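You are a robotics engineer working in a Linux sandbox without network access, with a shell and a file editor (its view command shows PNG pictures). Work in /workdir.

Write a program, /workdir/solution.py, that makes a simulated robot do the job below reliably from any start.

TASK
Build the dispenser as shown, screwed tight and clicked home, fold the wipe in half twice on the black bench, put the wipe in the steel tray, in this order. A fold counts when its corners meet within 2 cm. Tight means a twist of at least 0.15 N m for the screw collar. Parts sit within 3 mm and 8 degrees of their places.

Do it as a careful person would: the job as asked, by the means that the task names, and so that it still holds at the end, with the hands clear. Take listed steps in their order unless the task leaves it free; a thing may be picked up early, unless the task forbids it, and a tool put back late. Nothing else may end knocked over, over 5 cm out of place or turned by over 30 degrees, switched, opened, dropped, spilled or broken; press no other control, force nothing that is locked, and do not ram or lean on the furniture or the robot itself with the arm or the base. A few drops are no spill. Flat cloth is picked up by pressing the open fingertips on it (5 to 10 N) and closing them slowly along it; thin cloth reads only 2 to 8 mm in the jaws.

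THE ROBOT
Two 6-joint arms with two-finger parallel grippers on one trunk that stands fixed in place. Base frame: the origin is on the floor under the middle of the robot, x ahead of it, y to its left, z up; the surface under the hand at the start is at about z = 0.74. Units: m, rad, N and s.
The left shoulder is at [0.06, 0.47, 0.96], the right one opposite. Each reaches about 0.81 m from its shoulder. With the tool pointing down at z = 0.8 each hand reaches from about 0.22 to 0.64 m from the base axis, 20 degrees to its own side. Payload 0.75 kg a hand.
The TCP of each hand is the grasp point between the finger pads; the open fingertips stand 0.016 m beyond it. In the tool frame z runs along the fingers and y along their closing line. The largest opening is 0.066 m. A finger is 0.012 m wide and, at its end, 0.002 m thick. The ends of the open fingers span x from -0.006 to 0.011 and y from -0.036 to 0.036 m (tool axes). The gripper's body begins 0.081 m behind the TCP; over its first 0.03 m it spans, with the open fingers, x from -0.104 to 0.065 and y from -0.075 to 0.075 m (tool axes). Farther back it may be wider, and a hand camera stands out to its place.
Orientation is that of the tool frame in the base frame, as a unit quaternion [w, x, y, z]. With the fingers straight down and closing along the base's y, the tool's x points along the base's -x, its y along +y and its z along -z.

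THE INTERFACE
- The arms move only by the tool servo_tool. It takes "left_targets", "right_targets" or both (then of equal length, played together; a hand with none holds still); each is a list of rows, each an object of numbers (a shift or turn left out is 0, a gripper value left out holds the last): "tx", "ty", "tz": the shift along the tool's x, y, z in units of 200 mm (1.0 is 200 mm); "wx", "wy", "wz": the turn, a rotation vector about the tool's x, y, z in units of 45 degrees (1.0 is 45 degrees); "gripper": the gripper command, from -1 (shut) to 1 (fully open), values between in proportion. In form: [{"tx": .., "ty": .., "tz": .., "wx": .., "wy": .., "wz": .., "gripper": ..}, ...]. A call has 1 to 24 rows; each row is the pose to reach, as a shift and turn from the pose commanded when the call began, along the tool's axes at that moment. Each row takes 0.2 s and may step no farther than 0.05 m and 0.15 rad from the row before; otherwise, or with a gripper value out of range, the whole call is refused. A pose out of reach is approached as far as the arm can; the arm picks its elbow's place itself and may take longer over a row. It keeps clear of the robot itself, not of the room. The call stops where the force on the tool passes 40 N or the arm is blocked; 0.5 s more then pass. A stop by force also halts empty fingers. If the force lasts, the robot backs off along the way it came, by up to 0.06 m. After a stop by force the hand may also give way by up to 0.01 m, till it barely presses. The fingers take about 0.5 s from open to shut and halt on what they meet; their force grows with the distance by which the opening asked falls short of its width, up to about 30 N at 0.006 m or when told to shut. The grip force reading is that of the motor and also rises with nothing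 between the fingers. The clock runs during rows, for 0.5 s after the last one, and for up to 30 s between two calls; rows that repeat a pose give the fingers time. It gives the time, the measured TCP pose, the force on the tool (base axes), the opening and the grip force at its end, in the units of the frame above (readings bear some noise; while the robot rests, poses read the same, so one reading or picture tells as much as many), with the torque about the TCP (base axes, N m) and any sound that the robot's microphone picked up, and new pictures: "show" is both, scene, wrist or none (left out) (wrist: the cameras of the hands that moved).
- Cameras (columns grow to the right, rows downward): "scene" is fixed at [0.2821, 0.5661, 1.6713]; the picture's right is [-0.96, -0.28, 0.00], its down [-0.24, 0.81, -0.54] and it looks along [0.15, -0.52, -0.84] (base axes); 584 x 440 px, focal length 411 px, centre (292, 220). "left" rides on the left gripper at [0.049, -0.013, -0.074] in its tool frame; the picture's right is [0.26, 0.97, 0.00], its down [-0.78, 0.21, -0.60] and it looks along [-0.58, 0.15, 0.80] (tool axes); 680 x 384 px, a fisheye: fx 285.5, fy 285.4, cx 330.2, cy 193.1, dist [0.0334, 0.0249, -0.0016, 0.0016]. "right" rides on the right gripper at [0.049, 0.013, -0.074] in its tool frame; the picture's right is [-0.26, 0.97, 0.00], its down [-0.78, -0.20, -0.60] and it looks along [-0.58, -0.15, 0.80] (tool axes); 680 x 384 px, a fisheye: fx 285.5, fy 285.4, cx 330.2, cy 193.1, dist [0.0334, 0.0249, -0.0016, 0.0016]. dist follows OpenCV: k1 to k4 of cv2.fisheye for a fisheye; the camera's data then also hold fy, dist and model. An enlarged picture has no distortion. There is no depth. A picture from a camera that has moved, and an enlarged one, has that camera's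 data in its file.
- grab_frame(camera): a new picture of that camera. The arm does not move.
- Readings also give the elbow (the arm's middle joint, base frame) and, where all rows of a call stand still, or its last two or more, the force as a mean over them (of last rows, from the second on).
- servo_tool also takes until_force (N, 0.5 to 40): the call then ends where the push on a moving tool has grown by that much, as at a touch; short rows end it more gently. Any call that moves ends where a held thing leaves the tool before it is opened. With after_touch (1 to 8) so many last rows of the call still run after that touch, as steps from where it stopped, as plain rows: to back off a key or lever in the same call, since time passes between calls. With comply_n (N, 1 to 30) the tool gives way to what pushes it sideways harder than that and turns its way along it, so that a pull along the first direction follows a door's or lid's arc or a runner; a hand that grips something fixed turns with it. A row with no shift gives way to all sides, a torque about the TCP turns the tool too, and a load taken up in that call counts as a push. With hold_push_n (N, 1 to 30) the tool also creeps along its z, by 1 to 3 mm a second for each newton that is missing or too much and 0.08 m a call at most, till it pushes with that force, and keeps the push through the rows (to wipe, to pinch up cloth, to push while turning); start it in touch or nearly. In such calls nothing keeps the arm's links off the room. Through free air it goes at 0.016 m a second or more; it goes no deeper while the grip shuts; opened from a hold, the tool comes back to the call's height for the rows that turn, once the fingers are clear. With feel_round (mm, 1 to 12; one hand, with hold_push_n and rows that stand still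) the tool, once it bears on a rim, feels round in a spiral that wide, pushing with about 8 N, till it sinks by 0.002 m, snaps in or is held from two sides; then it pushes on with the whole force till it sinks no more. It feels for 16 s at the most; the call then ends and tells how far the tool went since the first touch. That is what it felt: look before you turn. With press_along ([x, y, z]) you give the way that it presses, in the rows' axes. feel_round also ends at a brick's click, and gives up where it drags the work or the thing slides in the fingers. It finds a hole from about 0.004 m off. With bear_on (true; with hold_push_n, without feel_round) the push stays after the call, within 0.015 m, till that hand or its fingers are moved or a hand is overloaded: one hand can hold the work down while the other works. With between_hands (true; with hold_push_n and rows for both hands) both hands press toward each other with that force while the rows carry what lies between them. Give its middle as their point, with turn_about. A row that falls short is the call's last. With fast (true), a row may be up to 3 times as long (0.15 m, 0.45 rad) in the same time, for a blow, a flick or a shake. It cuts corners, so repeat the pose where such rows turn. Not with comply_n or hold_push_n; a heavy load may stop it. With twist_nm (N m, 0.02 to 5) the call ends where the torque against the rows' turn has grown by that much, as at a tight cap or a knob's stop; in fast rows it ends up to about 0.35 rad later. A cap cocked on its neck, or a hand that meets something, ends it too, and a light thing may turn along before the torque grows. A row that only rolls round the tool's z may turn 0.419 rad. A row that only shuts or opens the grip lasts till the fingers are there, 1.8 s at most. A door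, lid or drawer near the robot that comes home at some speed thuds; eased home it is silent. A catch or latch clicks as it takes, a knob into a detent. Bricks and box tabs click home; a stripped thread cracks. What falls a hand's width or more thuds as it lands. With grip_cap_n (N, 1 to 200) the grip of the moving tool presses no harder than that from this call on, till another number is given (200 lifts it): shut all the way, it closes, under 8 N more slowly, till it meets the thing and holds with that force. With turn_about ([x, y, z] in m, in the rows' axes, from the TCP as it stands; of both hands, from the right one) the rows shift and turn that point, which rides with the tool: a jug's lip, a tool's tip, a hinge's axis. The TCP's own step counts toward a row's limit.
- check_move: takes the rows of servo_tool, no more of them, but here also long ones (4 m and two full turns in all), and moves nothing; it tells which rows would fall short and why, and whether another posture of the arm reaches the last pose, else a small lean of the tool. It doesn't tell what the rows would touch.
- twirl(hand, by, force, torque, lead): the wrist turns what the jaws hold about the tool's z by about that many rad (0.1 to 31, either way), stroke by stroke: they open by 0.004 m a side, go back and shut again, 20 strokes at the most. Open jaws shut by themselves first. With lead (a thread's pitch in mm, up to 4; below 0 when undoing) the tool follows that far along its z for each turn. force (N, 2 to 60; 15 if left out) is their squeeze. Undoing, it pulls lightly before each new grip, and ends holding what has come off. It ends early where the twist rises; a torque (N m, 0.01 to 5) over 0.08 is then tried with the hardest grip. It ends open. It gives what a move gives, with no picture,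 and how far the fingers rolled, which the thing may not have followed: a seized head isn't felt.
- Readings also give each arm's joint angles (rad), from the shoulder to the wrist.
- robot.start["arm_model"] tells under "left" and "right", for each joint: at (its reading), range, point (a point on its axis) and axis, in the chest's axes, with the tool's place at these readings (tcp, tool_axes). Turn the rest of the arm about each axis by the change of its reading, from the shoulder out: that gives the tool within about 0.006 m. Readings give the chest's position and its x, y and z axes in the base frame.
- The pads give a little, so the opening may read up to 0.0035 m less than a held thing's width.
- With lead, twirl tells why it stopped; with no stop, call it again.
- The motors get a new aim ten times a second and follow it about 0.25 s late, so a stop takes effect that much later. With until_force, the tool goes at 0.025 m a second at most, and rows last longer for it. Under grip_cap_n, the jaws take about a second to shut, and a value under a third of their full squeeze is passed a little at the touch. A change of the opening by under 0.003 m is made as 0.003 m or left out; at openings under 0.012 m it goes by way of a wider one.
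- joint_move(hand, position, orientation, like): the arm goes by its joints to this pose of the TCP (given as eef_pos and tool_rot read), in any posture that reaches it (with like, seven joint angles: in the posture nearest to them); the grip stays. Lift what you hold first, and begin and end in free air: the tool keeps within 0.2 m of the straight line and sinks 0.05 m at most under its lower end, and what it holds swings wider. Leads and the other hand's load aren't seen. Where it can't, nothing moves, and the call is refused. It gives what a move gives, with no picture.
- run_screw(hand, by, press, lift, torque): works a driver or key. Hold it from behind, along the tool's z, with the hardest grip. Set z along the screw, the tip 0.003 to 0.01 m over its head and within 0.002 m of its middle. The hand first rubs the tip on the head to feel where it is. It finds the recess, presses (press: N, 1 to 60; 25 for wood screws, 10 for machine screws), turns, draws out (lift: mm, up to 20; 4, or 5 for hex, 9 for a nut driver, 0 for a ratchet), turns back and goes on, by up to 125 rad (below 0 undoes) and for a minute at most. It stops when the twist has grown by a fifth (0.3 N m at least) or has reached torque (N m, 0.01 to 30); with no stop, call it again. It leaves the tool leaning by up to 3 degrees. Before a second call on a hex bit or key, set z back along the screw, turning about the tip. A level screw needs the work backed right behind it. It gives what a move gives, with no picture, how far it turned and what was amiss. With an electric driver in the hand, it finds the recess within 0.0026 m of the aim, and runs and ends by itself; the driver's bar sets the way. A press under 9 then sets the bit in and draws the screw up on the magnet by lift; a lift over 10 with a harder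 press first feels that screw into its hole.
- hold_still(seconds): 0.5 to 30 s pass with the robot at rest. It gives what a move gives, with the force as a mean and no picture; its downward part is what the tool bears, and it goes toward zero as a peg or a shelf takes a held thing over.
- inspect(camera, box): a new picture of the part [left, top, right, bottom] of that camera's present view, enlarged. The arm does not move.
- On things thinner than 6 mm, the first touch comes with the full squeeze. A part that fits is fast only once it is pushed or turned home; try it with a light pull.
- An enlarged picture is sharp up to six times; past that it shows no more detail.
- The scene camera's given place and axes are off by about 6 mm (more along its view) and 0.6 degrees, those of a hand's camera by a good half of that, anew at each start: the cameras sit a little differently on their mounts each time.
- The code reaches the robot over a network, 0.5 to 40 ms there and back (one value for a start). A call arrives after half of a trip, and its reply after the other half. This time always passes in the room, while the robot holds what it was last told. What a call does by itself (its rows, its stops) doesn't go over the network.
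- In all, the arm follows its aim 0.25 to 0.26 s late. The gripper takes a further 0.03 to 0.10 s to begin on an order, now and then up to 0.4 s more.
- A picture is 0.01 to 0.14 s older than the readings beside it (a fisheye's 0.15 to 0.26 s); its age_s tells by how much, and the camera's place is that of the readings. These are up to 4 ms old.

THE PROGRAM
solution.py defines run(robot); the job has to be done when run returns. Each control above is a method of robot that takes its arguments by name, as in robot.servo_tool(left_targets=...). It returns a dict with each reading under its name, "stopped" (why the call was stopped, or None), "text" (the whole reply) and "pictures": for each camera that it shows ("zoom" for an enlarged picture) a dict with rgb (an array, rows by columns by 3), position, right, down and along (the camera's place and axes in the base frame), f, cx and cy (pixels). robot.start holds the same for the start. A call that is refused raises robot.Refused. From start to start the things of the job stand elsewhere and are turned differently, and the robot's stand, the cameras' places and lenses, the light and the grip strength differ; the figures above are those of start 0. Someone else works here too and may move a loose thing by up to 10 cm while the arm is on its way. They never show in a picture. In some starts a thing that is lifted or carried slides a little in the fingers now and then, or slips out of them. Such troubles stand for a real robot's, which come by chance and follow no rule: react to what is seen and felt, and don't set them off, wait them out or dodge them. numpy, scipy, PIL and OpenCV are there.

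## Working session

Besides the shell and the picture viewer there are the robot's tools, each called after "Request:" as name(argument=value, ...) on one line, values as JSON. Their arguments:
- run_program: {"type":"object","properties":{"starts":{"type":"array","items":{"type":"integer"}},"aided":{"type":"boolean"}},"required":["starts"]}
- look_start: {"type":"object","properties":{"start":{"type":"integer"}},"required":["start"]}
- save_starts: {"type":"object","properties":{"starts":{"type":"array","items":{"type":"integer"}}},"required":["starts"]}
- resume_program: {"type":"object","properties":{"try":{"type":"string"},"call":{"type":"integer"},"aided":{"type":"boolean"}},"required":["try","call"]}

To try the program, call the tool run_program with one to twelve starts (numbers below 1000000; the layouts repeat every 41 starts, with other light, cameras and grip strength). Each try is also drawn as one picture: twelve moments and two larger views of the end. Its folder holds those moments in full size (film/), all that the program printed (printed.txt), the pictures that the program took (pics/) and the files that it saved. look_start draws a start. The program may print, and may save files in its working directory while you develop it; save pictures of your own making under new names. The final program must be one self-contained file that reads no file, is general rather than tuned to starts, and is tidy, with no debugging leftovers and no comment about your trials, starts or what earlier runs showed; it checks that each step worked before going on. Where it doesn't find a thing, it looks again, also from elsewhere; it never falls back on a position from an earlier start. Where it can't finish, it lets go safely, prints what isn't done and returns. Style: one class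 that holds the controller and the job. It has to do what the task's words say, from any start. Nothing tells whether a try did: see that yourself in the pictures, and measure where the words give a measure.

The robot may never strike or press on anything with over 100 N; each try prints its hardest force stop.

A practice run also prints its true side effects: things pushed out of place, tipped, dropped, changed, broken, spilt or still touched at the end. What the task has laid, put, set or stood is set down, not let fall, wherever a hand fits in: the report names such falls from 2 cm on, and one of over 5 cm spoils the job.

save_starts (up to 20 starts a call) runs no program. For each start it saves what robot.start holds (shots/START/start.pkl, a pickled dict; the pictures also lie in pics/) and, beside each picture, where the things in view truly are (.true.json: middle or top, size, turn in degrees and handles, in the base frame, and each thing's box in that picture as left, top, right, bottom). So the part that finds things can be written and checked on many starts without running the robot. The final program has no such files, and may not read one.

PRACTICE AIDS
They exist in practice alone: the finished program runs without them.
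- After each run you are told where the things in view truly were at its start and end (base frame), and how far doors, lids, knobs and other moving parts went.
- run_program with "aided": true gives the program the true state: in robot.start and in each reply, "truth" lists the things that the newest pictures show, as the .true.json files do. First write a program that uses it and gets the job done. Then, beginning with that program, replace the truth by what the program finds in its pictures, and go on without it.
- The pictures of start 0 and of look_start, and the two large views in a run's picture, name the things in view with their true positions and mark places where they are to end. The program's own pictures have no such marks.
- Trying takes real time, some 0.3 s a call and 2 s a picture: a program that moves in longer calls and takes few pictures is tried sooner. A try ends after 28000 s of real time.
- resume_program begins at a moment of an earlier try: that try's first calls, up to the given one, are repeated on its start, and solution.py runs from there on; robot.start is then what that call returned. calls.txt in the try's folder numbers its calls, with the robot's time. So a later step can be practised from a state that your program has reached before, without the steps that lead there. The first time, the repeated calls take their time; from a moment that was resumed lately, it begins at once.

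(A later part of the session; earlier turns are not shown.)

```bash
cd /workdir; cat dev/cloth13.py; wc -l solution.py src/*.py
```

```text
LIST=[0,3,5,9,18,7,8,10,16,4,15,2]
def fmt(P):return ' '.join('('+' '.join(str(int(round(v))) for v in p*1000)+')' for p in P)
def truth(j):
    j.robot.inspect(camera='scene',box=[0.,0.,584.,440.]);j.calls+=1
def layers(j,tag):
    P=apply(inverse(j.C),(j.own+j.gauge)[j.ids]);j.note('STACK',j.phase,tag,fmt(np.vstack([P[0],P[1:]-P[0]])),'max',round(1000*norm(P[:,None]-P).max()));return P
base_probe=Cloth.probe
def probe2(j,name,tag,arms=()):
    if tag in('touch','slid'):truth(j);layers(j,tag)
    elif tag=='leg' and j.phase!=1 or tag=='held':pass
    else:base_probe(j,name,tag,arms)
Cloth.probe=probe2
def clear(j,arm):
    other=j.arms[arm is j.left]
    if norm(j.tool(other)[:3,3]-j.C[:3,3])<0.27:j.park(other)
def peer(j,tag):
    s=j.peering(j.C,j.arms);clear(j,s.arm);j.travel(s.arm,j.tiptoe(s.point,s.yaw,s.lean),OPENING)
    v=j.look(s.arm,apply(j.C,[(-0.02,-0.02,0),(0.06,-0.01,0),(-0.01,0.06,0),(0.04,0.04,0.01)]))
    cv2.imwrite('t%02d_peer.jpg'%j.n,(v.rgb/v.arm.balance).round().clip(0,255).astype(np.uint8)[...,::-1],[1,98])
    pickle.dump(dict(view={**vars(v),'arm':v.arm.name,'rgb':None},balance=v.arm.balance,tool=j.tool(v.arm),C=j.C,own=(j.own+j.gauge)[j.ids],phase=j.phase),open('t%02d.pkl'%j.n,'wb'));j.n+=1
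    return s,layers(j,tag+' #%d c%.0f'%(j.n-1,s.cost))
def square_up(j,C,ids,want,tries):
    j.ids=ids;d=(j.own+j.gauge)[ids[0]]-C[:3,3];j.C=shifted(C,d*[1,1,0])
    for n in range(tries+1):
        s,P=peer(j,'peer');d=(P[0]+want-P[-1])*[1,1,0]
        if norm(d)<(0.003 if n==0 else 0.005) or n==tries or norm(d)>0.07:break
        a=P[-1]*[1,1,0]+[0.014,0.014,0];j.slide(s.arm,j.C,s.yaw,a,a+d)
def aim(j,routes,reach):
    DispenserJob.aim_at_corners(j,routes,reach)
    if j.phase==2 and reach<0.04:routes[0].target=shifted(routes[0].target,routes[0].target[:3,0]*j.under)
Cloth.aim_at_corners=aim
def main(j,robot):
    L,R=j.arms;j.robot=Spy(robot,j);j.begin();k=LIST.index(j.layout);j.map_room();j.under=(0.02,0.008)[k%2];FIRST_FOLD.drift=0.01
    FIRST_FOLD.legs[-1][0][-1]=(0.022,0.014,0.02,0,0,0,2);SECOND_FOLD.legs[2][0][0]=(0.105,0.016,0.067,0.55,0.4,0.7,1)
    j.phase=1;p=j.plan_first_fold(j.wipe);j.note('PLAN',p.cost,j.mm(p.result))
    a,b=[int(np.argmin(norm(j.own-r.source[:3,3]))) for r in p.routes];order=[(2*a-b)%4,a,b,(2*b-a)%4]
    j.bring(p);j.wipe=p.result
    for r,ids in zip(p.routes,(order[:2],order[:1:-1])):square_up(j,r.target,ids,[0.003,0.004,0],2)
    j.phase=2;j.find_wipe();gaps(j,'fold1');j.note('OUTLINE',j.mm(j.wipe))
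    p=j.plan_second_fold(j.wipe,1500);j.note('PLAN',p.cost)
    order=j.ids=order if min(norm(j.own[b]-r.source[:3,3]) for r in p.routes)<0.1 else order[::-1]
    j.bring(p);j.wipe=p.result;C=p.routes[0].target;j.C=C=shifted(C,((j.own+j.gauge)[order[0]]-C[:3,3])*[1,1,0]);layers(j,'laid')
    clear(j,j.plan_smoothing(C,0.02).arm);j.smooth(C,0.02,0.08);truth(j)
    square_up(j,C,order,[0.004,0.002,0],3)
    j.phase=3;j.find_wipe();j.note('OUTLINE',j.mm(j.wipe))
    p=j.plan_laying(j.wipe,300);j.note('PLAN',p.cost);j.bring(p);j.wipe=p.result
    square_up(j,shifted(j.corner(j.wipe,0,1),Z*0.004),order,[0.004,0.002,0],3)
    j.park(R);gaps(j,'end')
  2124 solution.py
   105 src/00_head.py
    72 src/05_shapes.py
   111 src/06_parts.py
    34 src/10_class.py
   227 src/20_arm.py
   223 src/30_vision.py
   199 src/40_survey.py
   106 src/50_plan.py
   466 src/60_build.py
   395 src/70_wipe.py
  4062 total
```

Request:
run_program(starts=[0,3,5,9,18,7,8,10,16,4,15,2], aided=true)

```text
start 0: the program ran to its end; ended at 374 s after 250 calls; force stops 0; side effects: none; picture: runs/031_start0/film.png
truly, at the start (base frame, m): dispenser bottle middle [0.59, 0.209, 0.783], turned -68.0 degrees; dispenser pump middle [0.66, 0.358, 0.752], turned 157.0 degrees; travel lock sleeve middle [0.44, 0.381, 0.752], turned -84.0 degrees; screw collar middle [0.506, 0.38, 0.747], turned -166.0 degrees; pump dish middle [0.322, 0.244, 0.75], turned 137.0 degrees; dust cover middle [0.355, 0.378, 0.747], turned -147.0 degrees; wipe middle [0.456, -0.036, 0.74], its own corners [[0.306, 0.127, 0.741], [0.294, -0.175, 0.741], [0.597, -0.193, 0.741], [0.609, 0.11, 0.741]], 100% lying open; black bench top [0.602, 0.0, 0.74], turned -90.0 degrees; tray top [0.46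, -0.335, 0.744], turned -90.0 degrees; steel tray middle [0.46, -0.335, 0.751], turned -90.0 degrees; pump stand middle [0.585, 0.39, 0.779], turned -90.0 degrees
truly, at the end (base frame, m): dispenser bottle middle [0.59, 0.209, 0.783], turned -68.0 degrees; dispenser pump middle [0.66, 0.358, 0.752], turned 157.0 degrees; travel lock sleeve middle [0.44, 0.381, 0.752], turned -84.0 degrees; screw collar middle [0.506, 0.38, 0.747], turned -166.0 degrees; pump dish middle [0.322, 0.244, 0.75], turned 137.0 degrees; wipe middle [0.476, -0.303, 0.749], its own corners [[0.435, -0.216, 0.775], [0.445, -0.231, 0.762], [0.424, -0.233, 0.753], [0.429, -0.228, 0.757]], 28% lying open; black bench top [0.602, 0.0, 0.74], turned -90.0 degrees; tray top [0.46, -0.335, 0.744], turned -90.0 degrees; steel tray middle [0.46, -0.335, 0.751], turned -90.0 degrees; pump stand middle [0.585, 0.39, 0.779], turned -90.0 degrees

start 3: the program ran to its end; ended at 381 s after 257 calls; force stops 0; side effects: none; picture: runs/031_start3/film.png
truly, at the start (base frame, m): dispenser bottle middle [0.486, 0.415, 0.783], turned -89.0 degrees; dispenser pump middle [0.337, 0.498, 0.752], turned -64.0 degrees; travel lock sleeve middle [0.341, 0.177, 0.752], turned 51.0 degrees; screw collar middle [0.372, 0.236, 0.747], turned 82.0 degrees; pump dish middle [0.353, 0.363, 0.75], turned -86.0 degrees; dust cover middle [0.573, 0.193, 0.747], turned -78.0 degrees; wipe middle [0.487, -0.019, 0.74], its own corners [[0.327, 0.135, 0.741], [0.334, -0.167, 0.741], [0.637, -0.167, 0.741], [0.631, 0.136, 0.741]], 100% lying open; black bench top [0.602, 0.0, 0.74], turned -90.0 degrees; tray top [0.46, -0.335, 0.744], turned -90.0 degrees; steel tray middle [0.46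, -0.335, 0.751], turned -90.0 degrees; pump stand middle [0.585, 0.39, 0.779], turned -90.0 degrees
truly, at the end (base frame, m): dispenser bottle middle [0.486, 0.415, 0.783], turned -89.0 degrees; dispenser pump middle [0.337, 0.498, 0.752], turned -64.0 degrees; travel lock sleeve middle [0.341, 0.177, 0.752], turned 51.0 degrees; screw collar middle [0.372, 0.236, 0.747], turned 82.0 degrees; pump dish middle [0.353, 0.363, 0.75], turned -86.0 degrees; dust cover middle [0.573, 0.193, 0.747], turned -78.0 degrees; wipe middle [0.493, -0.373, 0.749], its own corners [[0.428, -0.31, 0.746], [0.428, -0.299, 0.75], [0.415, -0.301, 0.748], [0.425, -0.31, 0.745]], 26% lying open; tray top [0.46, -0.335, 0.744], turned -90.0 degrees; steel tray middle [0.46, -0.335, 0.751], turned -90.0 degrees; pump stand middle [0.585, 0.39, 0.779], turned -90.0 degrees

start 5: the program ran to its end; ended at 315 s after 201 calls; force stops 0; side effects: none; picture: runs/031_start5/film.png
truly, at the start (base frame, m): dispenser bottle middle [0.329, 0.372, 0.783], turned -122.0 degrees; dispenser pump middle [0.407, 0.229, 0.752], turned 114.0 degrees; travel lock sleeve middle [0.506, 0.435, 0.752], turned -59.0 degrees; screw collar middle [0.55, 0.349, 0.747], turned -7.0 degrees; pump dish middle [0.59, 0.232, 0.75], turned -10.0 degrees; dust cover middle [0.525, 0.525, 0.747], turned 112.0 degrees; wipe middle [0.513, 0.013, 0.74], its own corners [[0.36, 0.174, 0.741], [0.353, -0.129, 0.741], [0.657, -0.141, 0.741], [0.663, 0.161, 0.741]], 100% lying open; black bench top [0.602, 0.05, 0.74], turned -90.0 degrees; tray top [0.46, -0.285, 0.744], turned -90.0 degrees; pump stand middle [0.585, 0.44, 0.779], turned -90.0 degrees; steel tray middle [0.46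, -0.285, 0.751], turned -90.0 degrees; dispenser leaflet middle [0.79, 0.221, 0.873], turned -92.0 degrees
truly, at the end (base frame, m): dispenser bottle middle [0.329, 0.372, 0.783], turned -122.0 degrees; dispenser pump middle [0.407, 0.229, 0.752], turned 114.0 degrees; travel lock sleeve middle [0.506, 0.435, 0.752], turned -59.0 degrees; screw collar middle [0.55, 0.349, 0.747], turned -7.0 degrees; dust cover middle [0.525, 0.525, 0.747], turned 112.0 degrees; wipe middle [0.459, -0.293, 0.75], its own corners [[0.38, -0.227, 0.748], [0.394, -0.201, 0.75], [0.443, -0.363, 0.771], [0.392, -0.228, 0.745]], 25% lying open; tray top [0.461, -0.286, 0.744], turned -90.0 degrees; pump stand middle [0.585, 0.44, 0.779], turned -90.0 degrees; steel tray middle [0.461, -0.286, 0.751], turned -90.0 degrees

start 9: the program ran to its end; ended at 373 s after 252 calls; force stops 0; side effects: none; picture: runs/031_start9/film.png
truly, at the start (base frame, m): dispenser bottle middle [0.397, 0.437, 0.783], turned 77.0 degrees; dispenser pump middle [0.647, 0.467, 0.752], turned 177.0 degrees; travel lock sleeve middle [0.374, 0.291, 0.752], turned 113.0 degrees; screw collar middle [0.312, 0.255, 0.747], turned -141.0 degrees; pump dish middle [0.508, 0.481, 0.75], turned 61.0 degrees; dust cover middle [0.586, 0.316, 0.747], turned 7.0 degrees; wipe middle [0.446, 0.039, 0.74], its own corners [[0.303, 0.209, 0.741], [0.277, -0.092, 0.741], [0.579, -0.124, 0.741], [0.606, 0.177, 0.741]], 100% lying open; black bench top [0.602, 0.05, 0.74], turned -90.0 degrees; tray top [0.46, -0.285, 0.744], turned -90.0 degrees; pump stand middle [0.585, 0.44, 0.779], turned -90.0 degrees; steel tray middle [0.46, -0.285, 0.751], turned -90.0 degrees
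truly, at the end (base frame, m): dispenser bottle middle [0.397, 0.437, 0.783], turned 77.0 degrees; dispenser pump middle [0.647, 0.467, 0.752], turned 177.0 degrees; travel lock sleeve middle [0.374, 0.291, 0.752], turned 113.0 degrees; screw collar middle [0.312, 0.255, 0.747], turned -141.0 degrees; pump dish middle [0.508, 0.481, 0.75], turned 61.0 degrees; wipe middle [0.484, -0.305, 0.749], its own corners [[0.429, -0.225, 0.747], [0.437, -0.234, 0.748], [0.414, -0.222, 0.747], [0.421, -0.224, 0.745]], 26% lying open; black bench top [0.602, 0.05, 0.74], turned -90.0 degrees; tray top [0.46, -0.285, 0.744], turned -90.0 degrees; steel tray middle [0.46, -0.285, 0.751], turned -90.0 degrees; pump stand middle [0.585, 0.44, 0.779], turned -90.0 degrees

start 18: the program ran to its end; ended at 422 s after 280 calls; force stops 1, the hardest at 40 N; side effects: none; picture: runs/031_start18/film.png
truly, at the start (base frame, m): dispenser bottle middle [0.322, 0.257, 0.783], turned -172.0 degrees; dispenser pump middle [0.417, 0.465, 0.752], turned -24.0 degrees; travel lock sleeve middle [0.468, 0.361, 0.752], turned -152.0 degrees; screw collar middle [0.563, 0.26, 0.747], turned 20.0 degrees; pump dish middle [0.317, 0.403, 0.75], turned -162.0 degrees; dust cover middle [0.545, 0.352, 0.747], turned -69.0 degrees; wipe middle [0.458, 0.003, 0.74], its own corners [[0.298, 0.157, 0.741], [0.304, -0.145, 0.741], [0.608, -0.145, 0.741], [0.602, 0.158, 0.741]], 100% lying open; black bench top [0.552, 0.05, 0.74], turned -90.0 degrees; tray top [0.41, -0.285, 0.744], turned -90.0 degrees; pump stand middle [0.535, 0.44, 0.779], turned -90.0 degrees; steel tray middle [0.41, -0.285, 0.751], turned -90.0 degrees
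truly, at the end (base frame, m): dispenser bottle middle [0.322, 0.257, 0.783], turned -172.0 degrees; dispenser pump middle [0.417, 0.465, 0.752], turned -24.0 degrees; travel lock sleeve middle [0.468, 0.361, 0.752], turned -152.0 degrees; screw collar middle [0.563, 0.26, 0.747], turned 20.0 degrees; pump dish middle [0.317, 0.403, 0.75], turned -162.0 degrees; dust cover middle [0.545, 0.352, 0.747], turned -69.0 degrees; wipe middle [0.442, -0.279, 0.75], its own corners [[0.43, -0.194, 0.746], [0.416, -0.186, 0.753], [0.398, -0.189, 0.746], [0.42, -0.183, 0.745]], 26% lying open; black bench top [0.552, 0.05, 0.74], turned -90.0 degrees; tray top [0.41, -0.285, 0.744], turned -90.0 degrees; pump stand middle [0.535, 0.44, 0.779], turned -90.0 degrees; steel tray middle [0.41, -0.285, 0.751], turned -90.0 degrees

start 7: the program ran to its end; ended at 364 s after 244 calls; force stops 0; side effects: none; picture: runs/031_start7/film.png
truly, at the start (base frame, m): dispenser bottle middle [0.395, 0.34, 0.783], turned 103.0 degrees; dispenser pump middle [0.371, 0.183, 0.752], turned -102.0 degrees; travel lock sleeve middle [0.324, 0.355, 0.752], turned -128.0 degrees; screw collar middle [0.312, 0.417, 0.747], turned -87.0 degrees; pump dish middle [0.549, 0.177, 0.75], turned -178.0 degrees; dust cover middle [0.549, 0.258, 0.747], turned 163.0 degrees; wipe middle [0.426, -0.006, 0.74], its own corners [[0.261, 0.143, 0.741], [0.277, -0.159, 0.741], [0.581, -0.149, 0.741], [0.565, 0.153, 0.741]], 100% lying open; black bench top [0.602, 0.0, 0.74], turned -90.0 degrees; tray top [0.46, -0.335, 0.744], turned -90.0 degrees; pump stand middle [0.585, 0.39, 0.779], turned -90.0 degrees; steel tray middle [0.46, -0.335, 0.751], turned -90.0 degrees
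truly, at the end (base frame, m): dispenser bottle middle [0.395, 0.34, 0.783], turned 103.0 degrees; dispenser pump middle [0.371, 0.183, 0.752], turned -102.0 degrees; travel lock sleeve middle [0.324, 0.355, 0.752], turned -128.0 degrees; screw collar middle [0.312, 0.417, 0.747], turned -87.0 degrees; pump dish middle [0.549, 0.177, 0.75], turned -178.0 degrees; dust cover middle [0.549, 0.258, 0.747], turned 163.0 degrees; wipe middle [0.488, -0.335, 0.748], its own corners [[0.453, -0.245, 0.748], [0.449, -0.247, 0.749], [0.433, -0.246, 0.748], [0.449, -0.242, 0.745]], 27% lying open; black bench top [0.602, 0.0, 0.74], turned -90.0 degrees; tray top [0.46, -0.335, 0.744], turned -90.0 degrees; steel tray middle [0.46, -0.335, 0.751], turned -90.0 degrees; pump stand middle [0.585, 0.39, 0.779], turned -90.0 degrees

start 8: the program ran to its end; ended at 400 s after 249 calls; force stops 2, the hardest at 40 N; side effects: none; picture: runs/031_start8/film.png
truly, at the start (base frame, m): dispenser bottle middle [0.318, 0.523, 0.783], turned 151.0 degrees; dispenser pump middle [0.603, 0.219, 0.752], turned 102.0 degrees; travel lock sleeve middle [0.605, 0.166, 0.752], turned 161.0 degrees; screw collar middle [0.308, 0.219, 0.747], turned 142.0 degrees; pump dish middle [0.623, 0.351, 0.75], turned -85.0 degrees; dust cover middle [0.41, 0.448, 0.747], turned 9.0 degrees; wipe middle [0.386, 0.023, 0.74], its own corners [[0.211, 0.16, 0.741], [0.248, -0.14, 0.741], [0.551, -0.109, 0.741], [0.513, 0.192, 0.741]], 100% lying open; black bench top [0.552, 0.05, 0.74], turned -90.0 degrees; tray top [0.41, -0.285, 0.744], turned -90.0 degrees; steel tray middle [0.41, -0.285, 0.751], turned -90.0 degrees; pump stand middle [0.535, 0.44, 0.779],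 turned -90.0 degrees
truly, at the end (base frame, m): dispenser bottle middle [0.318, 0.523, 0.783], turned 151.0 degrees; dispenser pump middle [0.603, 0.219, 0.752], turned 102.0 degrees; travel lock sleeve middle [0.605, 0.166, 0.752], turned 161.0 degrees; screw collar middle [0.308, 0.219, 0.747], turned 142.0 degrees; pump dish middle [0.623, 0.351, 0.75], turned -85.0 degrees; dust cover middle [0.41, 0.448, 0.747], turned 9.0 degrees; wipe middle [0.457, -0.272, 0.75], its own corners [[0.511, -0.18, 0.746], [0.505, -0.18, 0.76], [0.484, -0.18, 0.749], [0.517, -0.198, 0.745]], 26% lying open; black bench top [0.552, 0.05, 0.74], turned -90.0 degrees; tray top [0.41, -0.285, 0.744], turned -90.0 degrees; pump stand middle [0.535, 0.44, 0.779], turned -90.0 degrees; steel tray middle [0.41, -0.285, 0.751], turned -90.0 degrees

start 10: the program ran to its end; ended at 376 s after 246 calls; force stops 0; side effects: none; picture: runs/031_start10/film.png
truly, at the start (base frame, m): dispenser bottle middle [0.302, 0.476, 0.783], turned 58.0 degrees; dispenser pump middle [0.441, 0.232, 0.752], turned 129.0 degrees; travel lock sleeve middle [0.688, 0.432, 0.752], turned -8.0 degrees; screw collar middle [0.253, 0.224, 0.747], turned -118.0 degrees; pump dish middle [0.345, 0.222, 0.75], turned 172.0 degrees; dust cover middle [0.289, 0.317, 0.747], turned -14.0 degrees; wipe middle [0.459, 0.009, 0.74], its own corners [[0.304, 0.168, 0.741], [0.3, -0.134, 0.741], [0.604, -0.144, 0.741], [0.608, 0.159, 0.741]], 100% lying open; black bench top [0.552, 0.05, 0.74], turned -90.0 degrees; tray top [0.41, -0.285, 0.744], turned -90.0 degrees; pump stand middle [0.535, 0.44, 0.779], turned -90.0 degrees; steel tray middle [0.41, -0.285, 0.751], turned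 -90.0 degrees
truly, at the end (base frame, m): dispenser bottle middle [0.302, 0.476, 0.783], turned 58.0 degrees; dispenser pump middle [0.441, 0.232, 0.752], turned 129.0 degrees; screw collar middle [0.253, 0.224, 0.747], turned -118.0 degrees; pump dish middle [0.345, 0.222, 0.75], turned 172.0 degrees; dust cover middle [0.289, 0.317, 0.747], turned -14.0 degrees; wipe middle [0.436, -0.267, 0.749], its own corners [[0.405, -0.179, 0.761], [0.392, -0.185, 0.746], [0.386, -0.182, 0.75], [0.401, -0.178, 0.752]], 27% lying open; black bench top [0.552, 0.05, 0.74], turned -90.0 degrees; tray top [0.41, -0.285, 0.744], turned -90.0 degrees; steel tray middle [0.41, -0.285, 0.751], turned -90.0 degrees

start 16: the program ran to its end; ended at 327 s after 209 calls; force stops 0; side effects: none; picture: runs/031_start16/film.png
truly, at the start (base frame, m): dispenser bottle middle [0.69, 0.467, 0.783], turned 1.0 degrees; dispenser pump middle [0.349, 0.534, 0.752], turned 19.0 degrees; travel lock sleeve middle [0.596, 0.204, 0.752], turned -46.0 degrees; screw collar middle [0.377, 0.346, 0.747], turned 109.0 degrees; pump dish middle [0.306, 0.214, 0.75], turned -11.0 degrees; dust cover middle [0.674, 0.102, 0.747], turned 24.0 degrees; wipe middle [0.485, -0.025, 0.74], its own corners [[0.328, 0.132, 0.741], [0.329, -0.171, 0.741], [0.633, -0.175, 0.741], [0.631, 0.127, 0.741]], 100% lying open; black bench top [0.602, 0.0, 0.74], turned -90.0 degrees; tray top [0.46, -0.335, 0.744], turned -90.0 degrees; pump stand middle [0.585, 0.39, 0.779], turned -90.0 degrees; steel tray middle [0.46, -0.335, 0.751], turned -90.0 degrees
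truly, at the end (base frame, m): dispenser bottle middle [0.69, 0.467, 0.783], turned 1.0 degrees; dispenser pump middle [0.349, 0.534, 0.752], turned 19.0 degrees; travel lock sleeve middle [0.596, 0.204, 0.752], turned -46.0 degrees; screw collar middle [0.377, 0.346, 0.747], turned 109.0 degrees; pump dish middle [0.306, 0.214, 0.75], turned -11.0 degrees; dust cover middle [0.674, 0.102, 0.747], turned 24.0 degrees; wipe middle [0.447, -0.23, 0.749], its own corners [[0.423, -0.106, 0.742], [0.396, -0.39, 0.756], [0.292, -0.287, 0.741], [0.457, -0.045, 0.741]], 62% lying open; black bench top [0.602, 0.0, 0.74], turned -90.0 degrees; steel tray middle [0.46, -0.335, 0.751], turned -90.0 degrees; pump stand middle [0.585, 0.39, 0.779], turned -90.0 degrees

start 4: the program ran to its end; ended at 387 s after 262 calls; force stops 0; side effects: none; picture: runs/031_start4/film.png
truly, at the start (base frame, m): dispenser bottle middle [0.492, 0.53, 0.783], turned 21.0 degrees; dispenser pump middle [0.382, 0.297, 0.752], turned -46.0 degrees; travel lock sleeve middle [0.38, 0.53, 0.752], turned 78.0 degrees; screw collar middle [0.569, 0.282, 0.747], turned 9.0 degrees; pump dish middle [0.301, 0.178, 0.75], turned -119.0 degrees; dust cover middle [0.444, 0.419, 0.747], turned -100.0 degrees; wipe middle [0.448, -0.021, 0.74], its own corners [[0.285, 0.129, 0.741], [0.298, -0.173, 0.741], [0.601, -0.166, 0.741], [0.589, 0.137, 0.741]], 100% lying open; black bench top [0.552, 0.0, 0.74], turned -90.0 degrees; tray top [0.41, -0.335, 0.744], turned -90.0 degrees; pump stand middle [0.535, 0.39, 0.779], turned -90.0 degrees; steel tray middle [0.41, -0.335, 0.751], turned -90.0 degrees
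truly, at the end (base frame, m): dispenser bottle middle [0.492, 0.53, 0.783], turned 21.0 degrees; dispenser pump middle [0.382, 0.297, 0.752], turned -46.0 degrees; travel lock sleeve middle [0.38, 0.53, 0.752], turned 78.0 degrees; screw collar middle [0.569, 0.282, 0.747], turned 9.0 degrees; pump dish middle [0.301, 0.178, 0.75], turned -119.0 degrees; dust cover middle [0.444, 0.419, 0.747], turned -100.0 degrees; wipe middle [0.433, -0.335, 0.748], its own corners [[0.386, -0.252, 0.748], [0.378, -0.255, 0.748], [0.368, -0.255, 0.746], [0.377, -0.25, 0.746]], 28% lying open; tray top [0.41, -0.335, 0.744], turned -90.0 degrees; steel tray middle [0.41, -0.335, 0.751], turned -90.0 degrees; pump stand middle [0.535, 0.39, 0.779], turned -90.0 degrees

start 15: the program ran to its end; ended at 346 s after 221 calls; force stops 0; side effects: none; picture: runs/031_start15/film.png
truly, at the start (base frame, m): dispenser bottle middle [0.579, 0.497, 0.783], turned 72.0 degrees; dispenser pump middle [0.358, 0.175, 0.752], turned -93.0 degrees; travel lock sleeve middle [0.395, 0.313, 0.752], turned 155.0 degrees; screw collar middle [0.314, 0.348, 0.747], turned 137.0 degrees; pump dish middle [0.576, 0.187, 0.75], turned -76.0 degrees; dust cover middle [0.688, 0.386, 0.747], turned -114.0 degrees; wipe middle [0.466, -0.054, 0.74], its own corners [[0.3, 0.093, 0.741], [0.319, -0.209, 0.741], [0.622, -0.195, 0.741], [0.603, 0.107, 0.741]], 100% lying open; black bench top [0.602, 0.0, 0.74], turned -90.0 degrees; steel tray middle [0.46, -0.335, 0.751], turned -90.0 degrees; pump stand middle [0.585, 0.39, 0.779], turned -90.0 degrees
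truly, at the end (base frame, m): dispenser bottle middle [0.579, 0.497, 0.783], turned 72.0 degrees; dispenser pump middle [0.358, 0.175, 0.752], turned -93.0 degrees; travel lock sleeve middle [0.395, 0.313, 0.752], turned 155.0 degrees; screw collar middle [0.314, 0.348, 0.747], turned 137.0 degrees; pump dish middle [0.663, 0.194, 0.75], turned -83.0 degrees; dust cover middle [0.688, 0.386, 0.747], turned -114.0 degrees; wipe middle [0.487, -0.314, 0.748], its own corners [[0.458, -0.229, 0.766], [0.476, -0.23, 0.768], [0.433, -0.229, 0.753], [0.452, -0.229, 0.765]], 28% lying open; tray top [0.46, -0.335, 0.744], turned -90.0 degrees; steel tray middle [0.46, -0.335, 0.751], turned -90.0 degrees; pump stand middle [0.585, 0.39, 0.779], turned -90.0 degrees

start 2: the program ran to its end; ended at 384 s after 255 calls; force stops 0; side effects: none; picture: runs/031_start2/film.png
truly, at the start (base frame, m): dispenser bottle middle [0.442, 0.377, 0.783], turned 32.0 degrees; dispenser pump middle [0.581, 0.506, 0.752], turned 17.0 degrees; travel lock sleeve middle [0.431, 0.303, 0.752], turned -151.0 degrees; screw collar middle [0.703, 0.188, 0.747], turned -161.0 degrees; pump dish middle [0.419, 0.2, 0.75], turned -87.0 degrees; dust cover middle [0.746, 0.503, 0.747], turned 3.0 degrees; wipe middle [0.5, -0.026, 0.74], its own corners [[0.323, 0.108, 0.741], [0.365, -0.192, 0.741], [0.667, -0.155, 0.741], [0.625, 0.145, 0.741]], 100% lying open; black bench top [0.652, 0.0, 0.74], turned -90.0 degrees; tray top [0.51, -0.335, 0.744], turned -90.0 degrees; pump stand middle [0.635, 0.39, 0.779], turned -90.0 degrees
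truly, at the end (base frame, m): dispenser bottle middle [0.442, 0.377, 0.783], turned 32.0 degrees; dispenser pump middle [0.581, 0.506, 0.752], turned 17.0 degrees; travel lock sleeve middle [0.431, 0.303, 0.752], turned -151.0 degrees; screw collar middle [0.703, 0.188, 0.747], turned -161.0 degrees; pump dish middle [0.419, 0.2, 0.75], turned -87.0 degrees; dust cover middle [0.746, 0.503, 0.747], turned 3.0 degrees; wipe middle [0.547, -0.318, 0.751], its own corners [[0.572, -0.224, 0.768], [0.558, -0.228, 0.764], [0.523, -0.228, 0.745], [0.554, -0.229, 0.744]], 26% lying open; black bench top [0.652, 0.0, 0.74], turned -90.0 degrees; tray top [0.51, -0.335, 0.744], turned -90.0 degrees; steel tray middle [0.51, -0.335, 0.751], turned -90.0 degrees; pump stand middle [0.635, 0.39, 0.779], turned -90.0 degrees
```

```bash
cd /workdir; cat tmp/e3.sh; bash tmp/e3.sh 031 "STACK|slid" 0 3 5 9
```

```text
r=$1;shift;pat=$1;shift
for s in ${@:-0 3 5 9 18 7 8 10 16 4 15 2}; do echo "== $s"; grep -E "$pat" runs/${r}_start$s/log.txt | cut -d' ' -f3- | sed 's/, / /g' | cut -c1-150; done
== 0
STACK 1 peer #10 c0 (0 0 1) (16 0 0) max 16
STACK 1 touch (1 -1 1) (16 1 0) max 16
slid left [-12.6   4.    0. ] [-10.6   3.9   0.1] 0.2634
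STACK 1 slid (-10 4 1) (16 1 0) max 16
STACK 1 peer #11 c0 (-13 6 1) (-1 7 0) max 7
STACK 1 touch (-12 5 0) (-3 10 1) max 10
slid left [ 4.4 -3.1  0. ] [ 4.3 -0.9  0. ] 0.1693
STACK 1 slid (-8 5 0) (-2 9 1) max 9
STACK 1 peer #12 c0 (-8 3 1) (-5 9 0) max 10
STACK 1 peer #13 c0 (0 0 1) (8 8 4) max 12
STACK 1 touch (-1 1 1) (4 8 0) max 9
slid right [-4.8 -3.8  0. ] [-2.2 -2.5  0.2] 0.0010
STACK 1 slid (-4 -1 1) (4 8 0) max 9
STACK 1 peer #14 c0 (-3 -1 1) (4 8 2) max 9
STACK 2 laid (0 0 1) (6 1 1) (21 23 15) (30 18 18) max 39
STACK 2 peer #25 c0 (0 0 1) (-5 1 0) (11 22 12) (20 18 15) max 33
STACK 2 touch (1 1 1) (-6 2 0) (11 21 2) (21 15 0) max 30
slid left [-14.3 -14.5   0. ] [-10.6 -13.4   0.1] 0.1433
STACK 2 slid (-12 -10 1) (-4 2 0) (12 20 2) (22 13 0) max 28
STACK 2 peer #26 c0 (-12 -11 1) (-5 3 0) (12 21 8) (22 13 9) max 31
STACK 2 touch (-12 -10 1) (-4 2 2) (11 20 3) (22 13 0) max 29
slid left [-17.4  -9.6   0. ] [-13.2  -9.4   0.3] 0.0616
STACK 2 slid (-27 -16 1) (-3 3 2) (13 19 3) (23 10 0) max 28
STACK 2 peer #27 c0 (-28 -16 1) (-4 2 0) (13 19 8) (24 10 7) max 30
STACK 2 touch (-27 -13 1) (-4 2 0) (14 19 2) (24 10 0) max 30
slid left [-19.   -6.5   0. ] [-16.1  -5.9   0.3] 0.0489
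STACK 2 slid (-46 -15 1) (-3 3 1) (16 17 3) (26 7 0) max 30
STACK 2 peer #28 c0 (-46 -15 1) (-4 3 0) (16 18 7) (25 7 7) max 30
STACK 3 peer #32 c0 (0 0 1) (-1 5 5) (23 22 9) (38 2 5) max 39
STACK 3 touch (-2 3 1) (-1 5 4) (22 21 4) (38 2 1) max 39
slid right [-33.7   2.8   0. ] [-30.1   4.6   0. ] 0.0945
STACK 3 slid (-14 15 7) (0 1 1) (8 19 4) (17 -3 -5) max 26
STACK 3 peer #33 c0 (-12 15 1) (-2 1 10) (8 19 14) (16 -4 9) max 25
STACK 3 touch (-14 16 0) (0 2 7) (8 19 9) (16 -2 2) max 24
slid right [-12.8   7.4   0. ] [-11.4   8.2   0.2] 0.2501
STACK 3 slid (-13 26 10) (-2 2 -4) (0 18 3) (2 -3 -8) max 24
STACK 3 peer #34 c0 (-15 27 13) (-12 7 20) (2 17 6) (5 -4 -4) max 32
STACK 3 touch (-15 31 13) (-3 -1 15) (2 12 1) (4 -7 -10) max 27
slid right [-1.8  6.2  0. ] [-0.2  4.9  0.3] 0.4454
STACK 3 slid (-15 35 13) (-3 0 16) (2 14 1) (4 -6 -10) max 28
STACK 3 peer #35 c0 (-15 33 13) (-12 6 18) (2 16 5) (5 -5 -4) max 30
== 3
STACK 1 peer #10 c0 (0 0 1) (6 5 6) max 10
STACK 1 touch (0 0 0) (4 6 1) max 7
slid left [-3.4 -0.9  0. ] [-2.8 -1.6  0.6] 0.1584
STACK 1 slid (-3 -1 0) (4 6 1) max 7
STACK 1 peer #11 c0 (-3 -1 1) (4 6 1) max 7
STACK 1 peer #12 c0 (0 0 1) (12 11 1) max 16
STACK 1 touch (1 -2 1) (11 8 1) max 14
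slid right [-9.  -6.6  0. ] [-5.8 -3.8  0.1] 0.0062
STACK 1 slid (-5 -5 1) (11 8 1) max 14
STACK 1 peer #13 c0 (-5 -6 1) (11 8 1) max 14
STACK 1 touch (-4 -7 1) (10 8 2) max 13
slid right [-8.3 -4.5  0. ] [-5.3 -3.3  0.3] 0.0169
STACK 1 slid (-9 -11 1) (9 8 2) max 12
STACK 1 peer #14 c0 (-9 -12 1) (10 8 1) max 13
STACK 2 laid (0 0 1) (0 6 0) (-18 9 10) (-18 2 7) max 23
STACK 2 peer #25 c0 (0 0 1) (0 7 0) (-21 9 4) (-18 0 1) max 23
STACK 2 touch (0 0 0) (0 6 1) (-21 9 0) (-18 -1 0) max 23
slid left [22.2  0.2  0. ] [19.3 -1.1  0.5] 0.0515
STACK 2 slid (21 -1 0) (-1 6 1) (-22 7 0) (-18 -2 0) max 23
STACK 2 peer #26 c0 (18 -1 1) (0 6 0) (-21 7 3) (-18 -3 3) max 22
STACK 2 touch (18 0 0) (-1 5 1) (-22 7 0) (-18 -3 0) max 23
slid left [21.8  3.   0. ] [18.8  3.5  0.4] 0.0545
STACK 2 slid (38 4 0) (-2 6 1) (-21 4 1) (-17 -3 0) max 22
STACK 2 peer #27 c0 (37 2 1) (-2 6 0) (-22 5 3) (-18 -4 3) max 23
STACK 2 touch (37 3 0) (-2 6 0) (-22 5 1) (-17 -5 0) max 23
slid left [21.6  4.4  0. ] [19.   4.3  0.2] 0.0511
STACK 2 slid (56 8 0) (-2 6 1) (-21 3 1) (-17 -5 0) max 22
STACK 2 peer #28 c0 (56 7 1) (-2 5 0) (-22 2 3) (-18 -7 2) max 22
STACK 3 peer #32 c0 (0 0 1) (1 4 1) (-10 5 6) (-9 -7 6) max 16
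STACK 3 touch (0 0 0) (1 4 1) (-11 5 1) (-9 -7 2) max 15
slid right [12.5  7.5  0. ] [12.7  7.3 -0. ] 0.0091
STACK 3 slid (12 8 0) (1 4 1) (-11 4 1) (-9 -8 2) max 16
STACK 3 peer #33 c0 (12 7 1) (0 4 1) (-11 4 5) (-9 -8 4) max 15
STACK 3 touch (11 8 0) (1 4 1) (-10 4 1) (-8 -8 1) max 15
slid right [12.3  8.5  0. ] [12.   9.3  0. ] 0.0064
STACK 3 slid (24 17 0) (1 4 1) (-11 5 1) (-8 -7 1) max 14
STACK 3 peer #34 c0 (24 16 1) (1 4 1) (-11 4 5) (-8 -9 4) max 16
STACK 3 touch (23 16 0) (1 4 1) (-10 5 2) (-7 -8 1) max 14
slid right [11.2  9.7  0. ] [11.   8.9  0.1] 0.0041
STACK 3 slid (34 25 0) (1 4 1) (-10 3 2) (-8 -9 1) max 16
STACK 3 peer #35 c0 (29 20 1) (0 3 1) (-11 3 5) (-8 -10 3) max 15
== 5
STACK 1 peer #10 c0 (0 0 1) (15 4 2) max 15
STACK 1 touch (0 0 1) (21 3 0) max 21
slid left [-11.8   0.5   0. ] [-10.    0.8   0.6] 0.2149
STACK 1 slid (-10 1 1) (21 2 0) max 21
STACK 1 peer #11 c0 (-13 4 1) (-6 2 2) max 7
STACK 1 touch (-13 4 0) (-8 4 2) max 10
slid left [9.4 1.9 0. ] [9.5 0.6 0.2] 0.1201
STACK 1 slid (-2 5 0) (-8 1 1) max 8
STACK 1 peer #12 c0 (-7 3 1) (-8 3 2) max 9
STACK 1 peer #13 c0 (0 0 1) (3 7 3) max 8
STACK 1 touch (0 1 0) (-4 5 2) max 6
slid right [ 0.2 -3.1  0. ] [-0.2 -0.8  0.3] 0.0016
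STACK 1 slid (1 1 0) (-5 5 2) max 7
STACK 1 peer #14 c0 (1 -1 1) (-4 6 0) max 7
STACK 1 touch (1 0 0) (-6 6 5) max 9
slid right [ 7.2 -1.7  0. ] [ 4.1 -0.8  0.4] 0.0014
STACK 1 slid (6 -1 0) (-6 6 4) max 9
STACK 1 peer #15 c0 (6 -3 1) (-6 6 0) max 8
STACK 2 laid (0 0 1) (2 -12 3) (-12 -3 7) (136 58 25) max 161
STACK 2 peer #26 c0 (0 0 1) (1 -13 3) (-25 0 5) (125 42 17) max 157
STACK 3 peer #30 c0 (0 0 1) (0 -12 3) (-27 -3 5) (132 76 26) max 179
== 9
STACK 1 peer #10 c0 (0 0 1) (10 6 2) max 12
STACK 1 touch (1 -1 1) (4 8 1) max 10
slid left [-6.9 -1.7  0. ] [-5.5 -1.6  0.1] 0.1037
STACK 1 slid (-5 -2 1) (6 8 1) max 10
STACK 1 peer #11 c0 (-6 -2 1) (5 9 1) max 10
STACK 1 touch (-5 -2 0) (4 9 1) max 10
slid left [-1.9 -5.2  0. ] [ 0.8 -0.5  0. ] 0.0620
STACK 1 slid (-4 -3 0) (4 9 1) max 10
STACK 1 peer #12 c0 (-5 -2 1) (4 9 1) max 10
STACK 1 peer #13 c0 (0 0 1) (26 12 1) max 29
STACK 1 touch (0 0 1) (23 13 0) max 27
slid right [-23.2  -8.    0. ] [-18.1  -5.2   0.3] 0.0031
STACK 1 slid (-19 -2 1) (24 11 0) max 27
STACK 1 peer #14 c0 (-21 -4 1) (25 13 1) max 28
STACK 1 touch (-20 -3 1) (23 11 0) max 26
slid right [-22.5  -8.7   0. ] [-17.2  -5.1   0.1] 0.0140
STACK 1 slid (-37 -5 1) (23 8 1) max 24
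STACK 1 peer #15 c0 (-39 -6 1) (23 8 1) max 25
STACK 2 laid (0 0 1) (1 6 1) (5 22 4) (-6 -1 21) max 31
STACK 2 peer #26 c0 (0 0 1) (0 7 1) (5 21 2) (-14 0 11) max 29
STACK 2 touch (0 3 0) (0 7 1) (6 20 1) (-16 0 1) max 30
slid left [18.1  0.2  0. ] [11.8  1.8  0. ] 0.0129
STACK 2 slid (12 4 0) (0 7 1) (5 21 1) (-16 0 1) max 30
STACK 2 peer #27 c0 (11 4 1) (0 7 1) (5 21 2) (-15 -2 7) max 30
STACK 2 touch (10 4 0) (0 7 1) (5 21 1) (-15 0 1) max 29
slid left [18.3  2.4  0. ] [15.1  3.4  0.4] 0.0173
STACK 2 slid (26 8 0) (0 6 1) (3 21 1) (-14 -3 1) max 30
STACK 2 peer #28 c0 (25 7 1) (0 6 1) (3 21 2) (-14 -2 7) max 29
STACK 2 touch (27 5 0) (0 7 1) (3 22 1) (-14 -2 2) max 29
slid left [17.5  3.1  0. ] [16.4  3.   0.2] 0.0226
STACK 2 slid (46 7 0) (-1 7 1) (0 22 1) (-14 -5 1) max 30
STACK 2 peer #29 c0 (44 7 1) (-1 7 1) (1 21 2) (-13 -5 7) max 30
STACK 3 peer #33 c0 (0 0 1) (1 8 2) (7 18 3) (-1 -6 6) max 25
STACK 3 touch (-1 3 0) (0 8 1) (6 18 1) (-1 -6 1) max 25
slid right [3.9 7.5 0. ] [3.5 8.4 0.3] 0.0426
STACK 3 slid (2 12 0) (0 8 1) (6 18 2) (-2 -6 1) max 25
STACK 3 peer #34 c0 (0 12 1) (1 8 2) (8 17 3) (-1 -6 2) max 24
STACK 3 touch (-1 14 0) (1 7 1) (8 16 1) (0 -8 1) max 25
slid right [3.9 7.5 0. ] [ 2.5  7.1 -0.1] 0.0169
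STACK 3 slid (2 21 0) (1 8 1) (8 17 1) (-1 -7 1) max 25
STACK 3 peer #35 c0 (1 20 1) (1 8 2) (8 17 3) (-1 -6 2) max 24
STACK 3 touch (0 22 0) (1 7 1) (8 16 1) (-1 -7 1) max 24
slid right [3.9 7.5 0. ] [2.8 7.8 0.2] 0.0130
STACK 3 slid (2 30 0) (1 8 1) (8 16 1) (-2 -6 1) max 24
STACK 3 peer #36 c0 (1 30 1) (1 8 2) (9 16 3) (-2 -7 2) max 25
```

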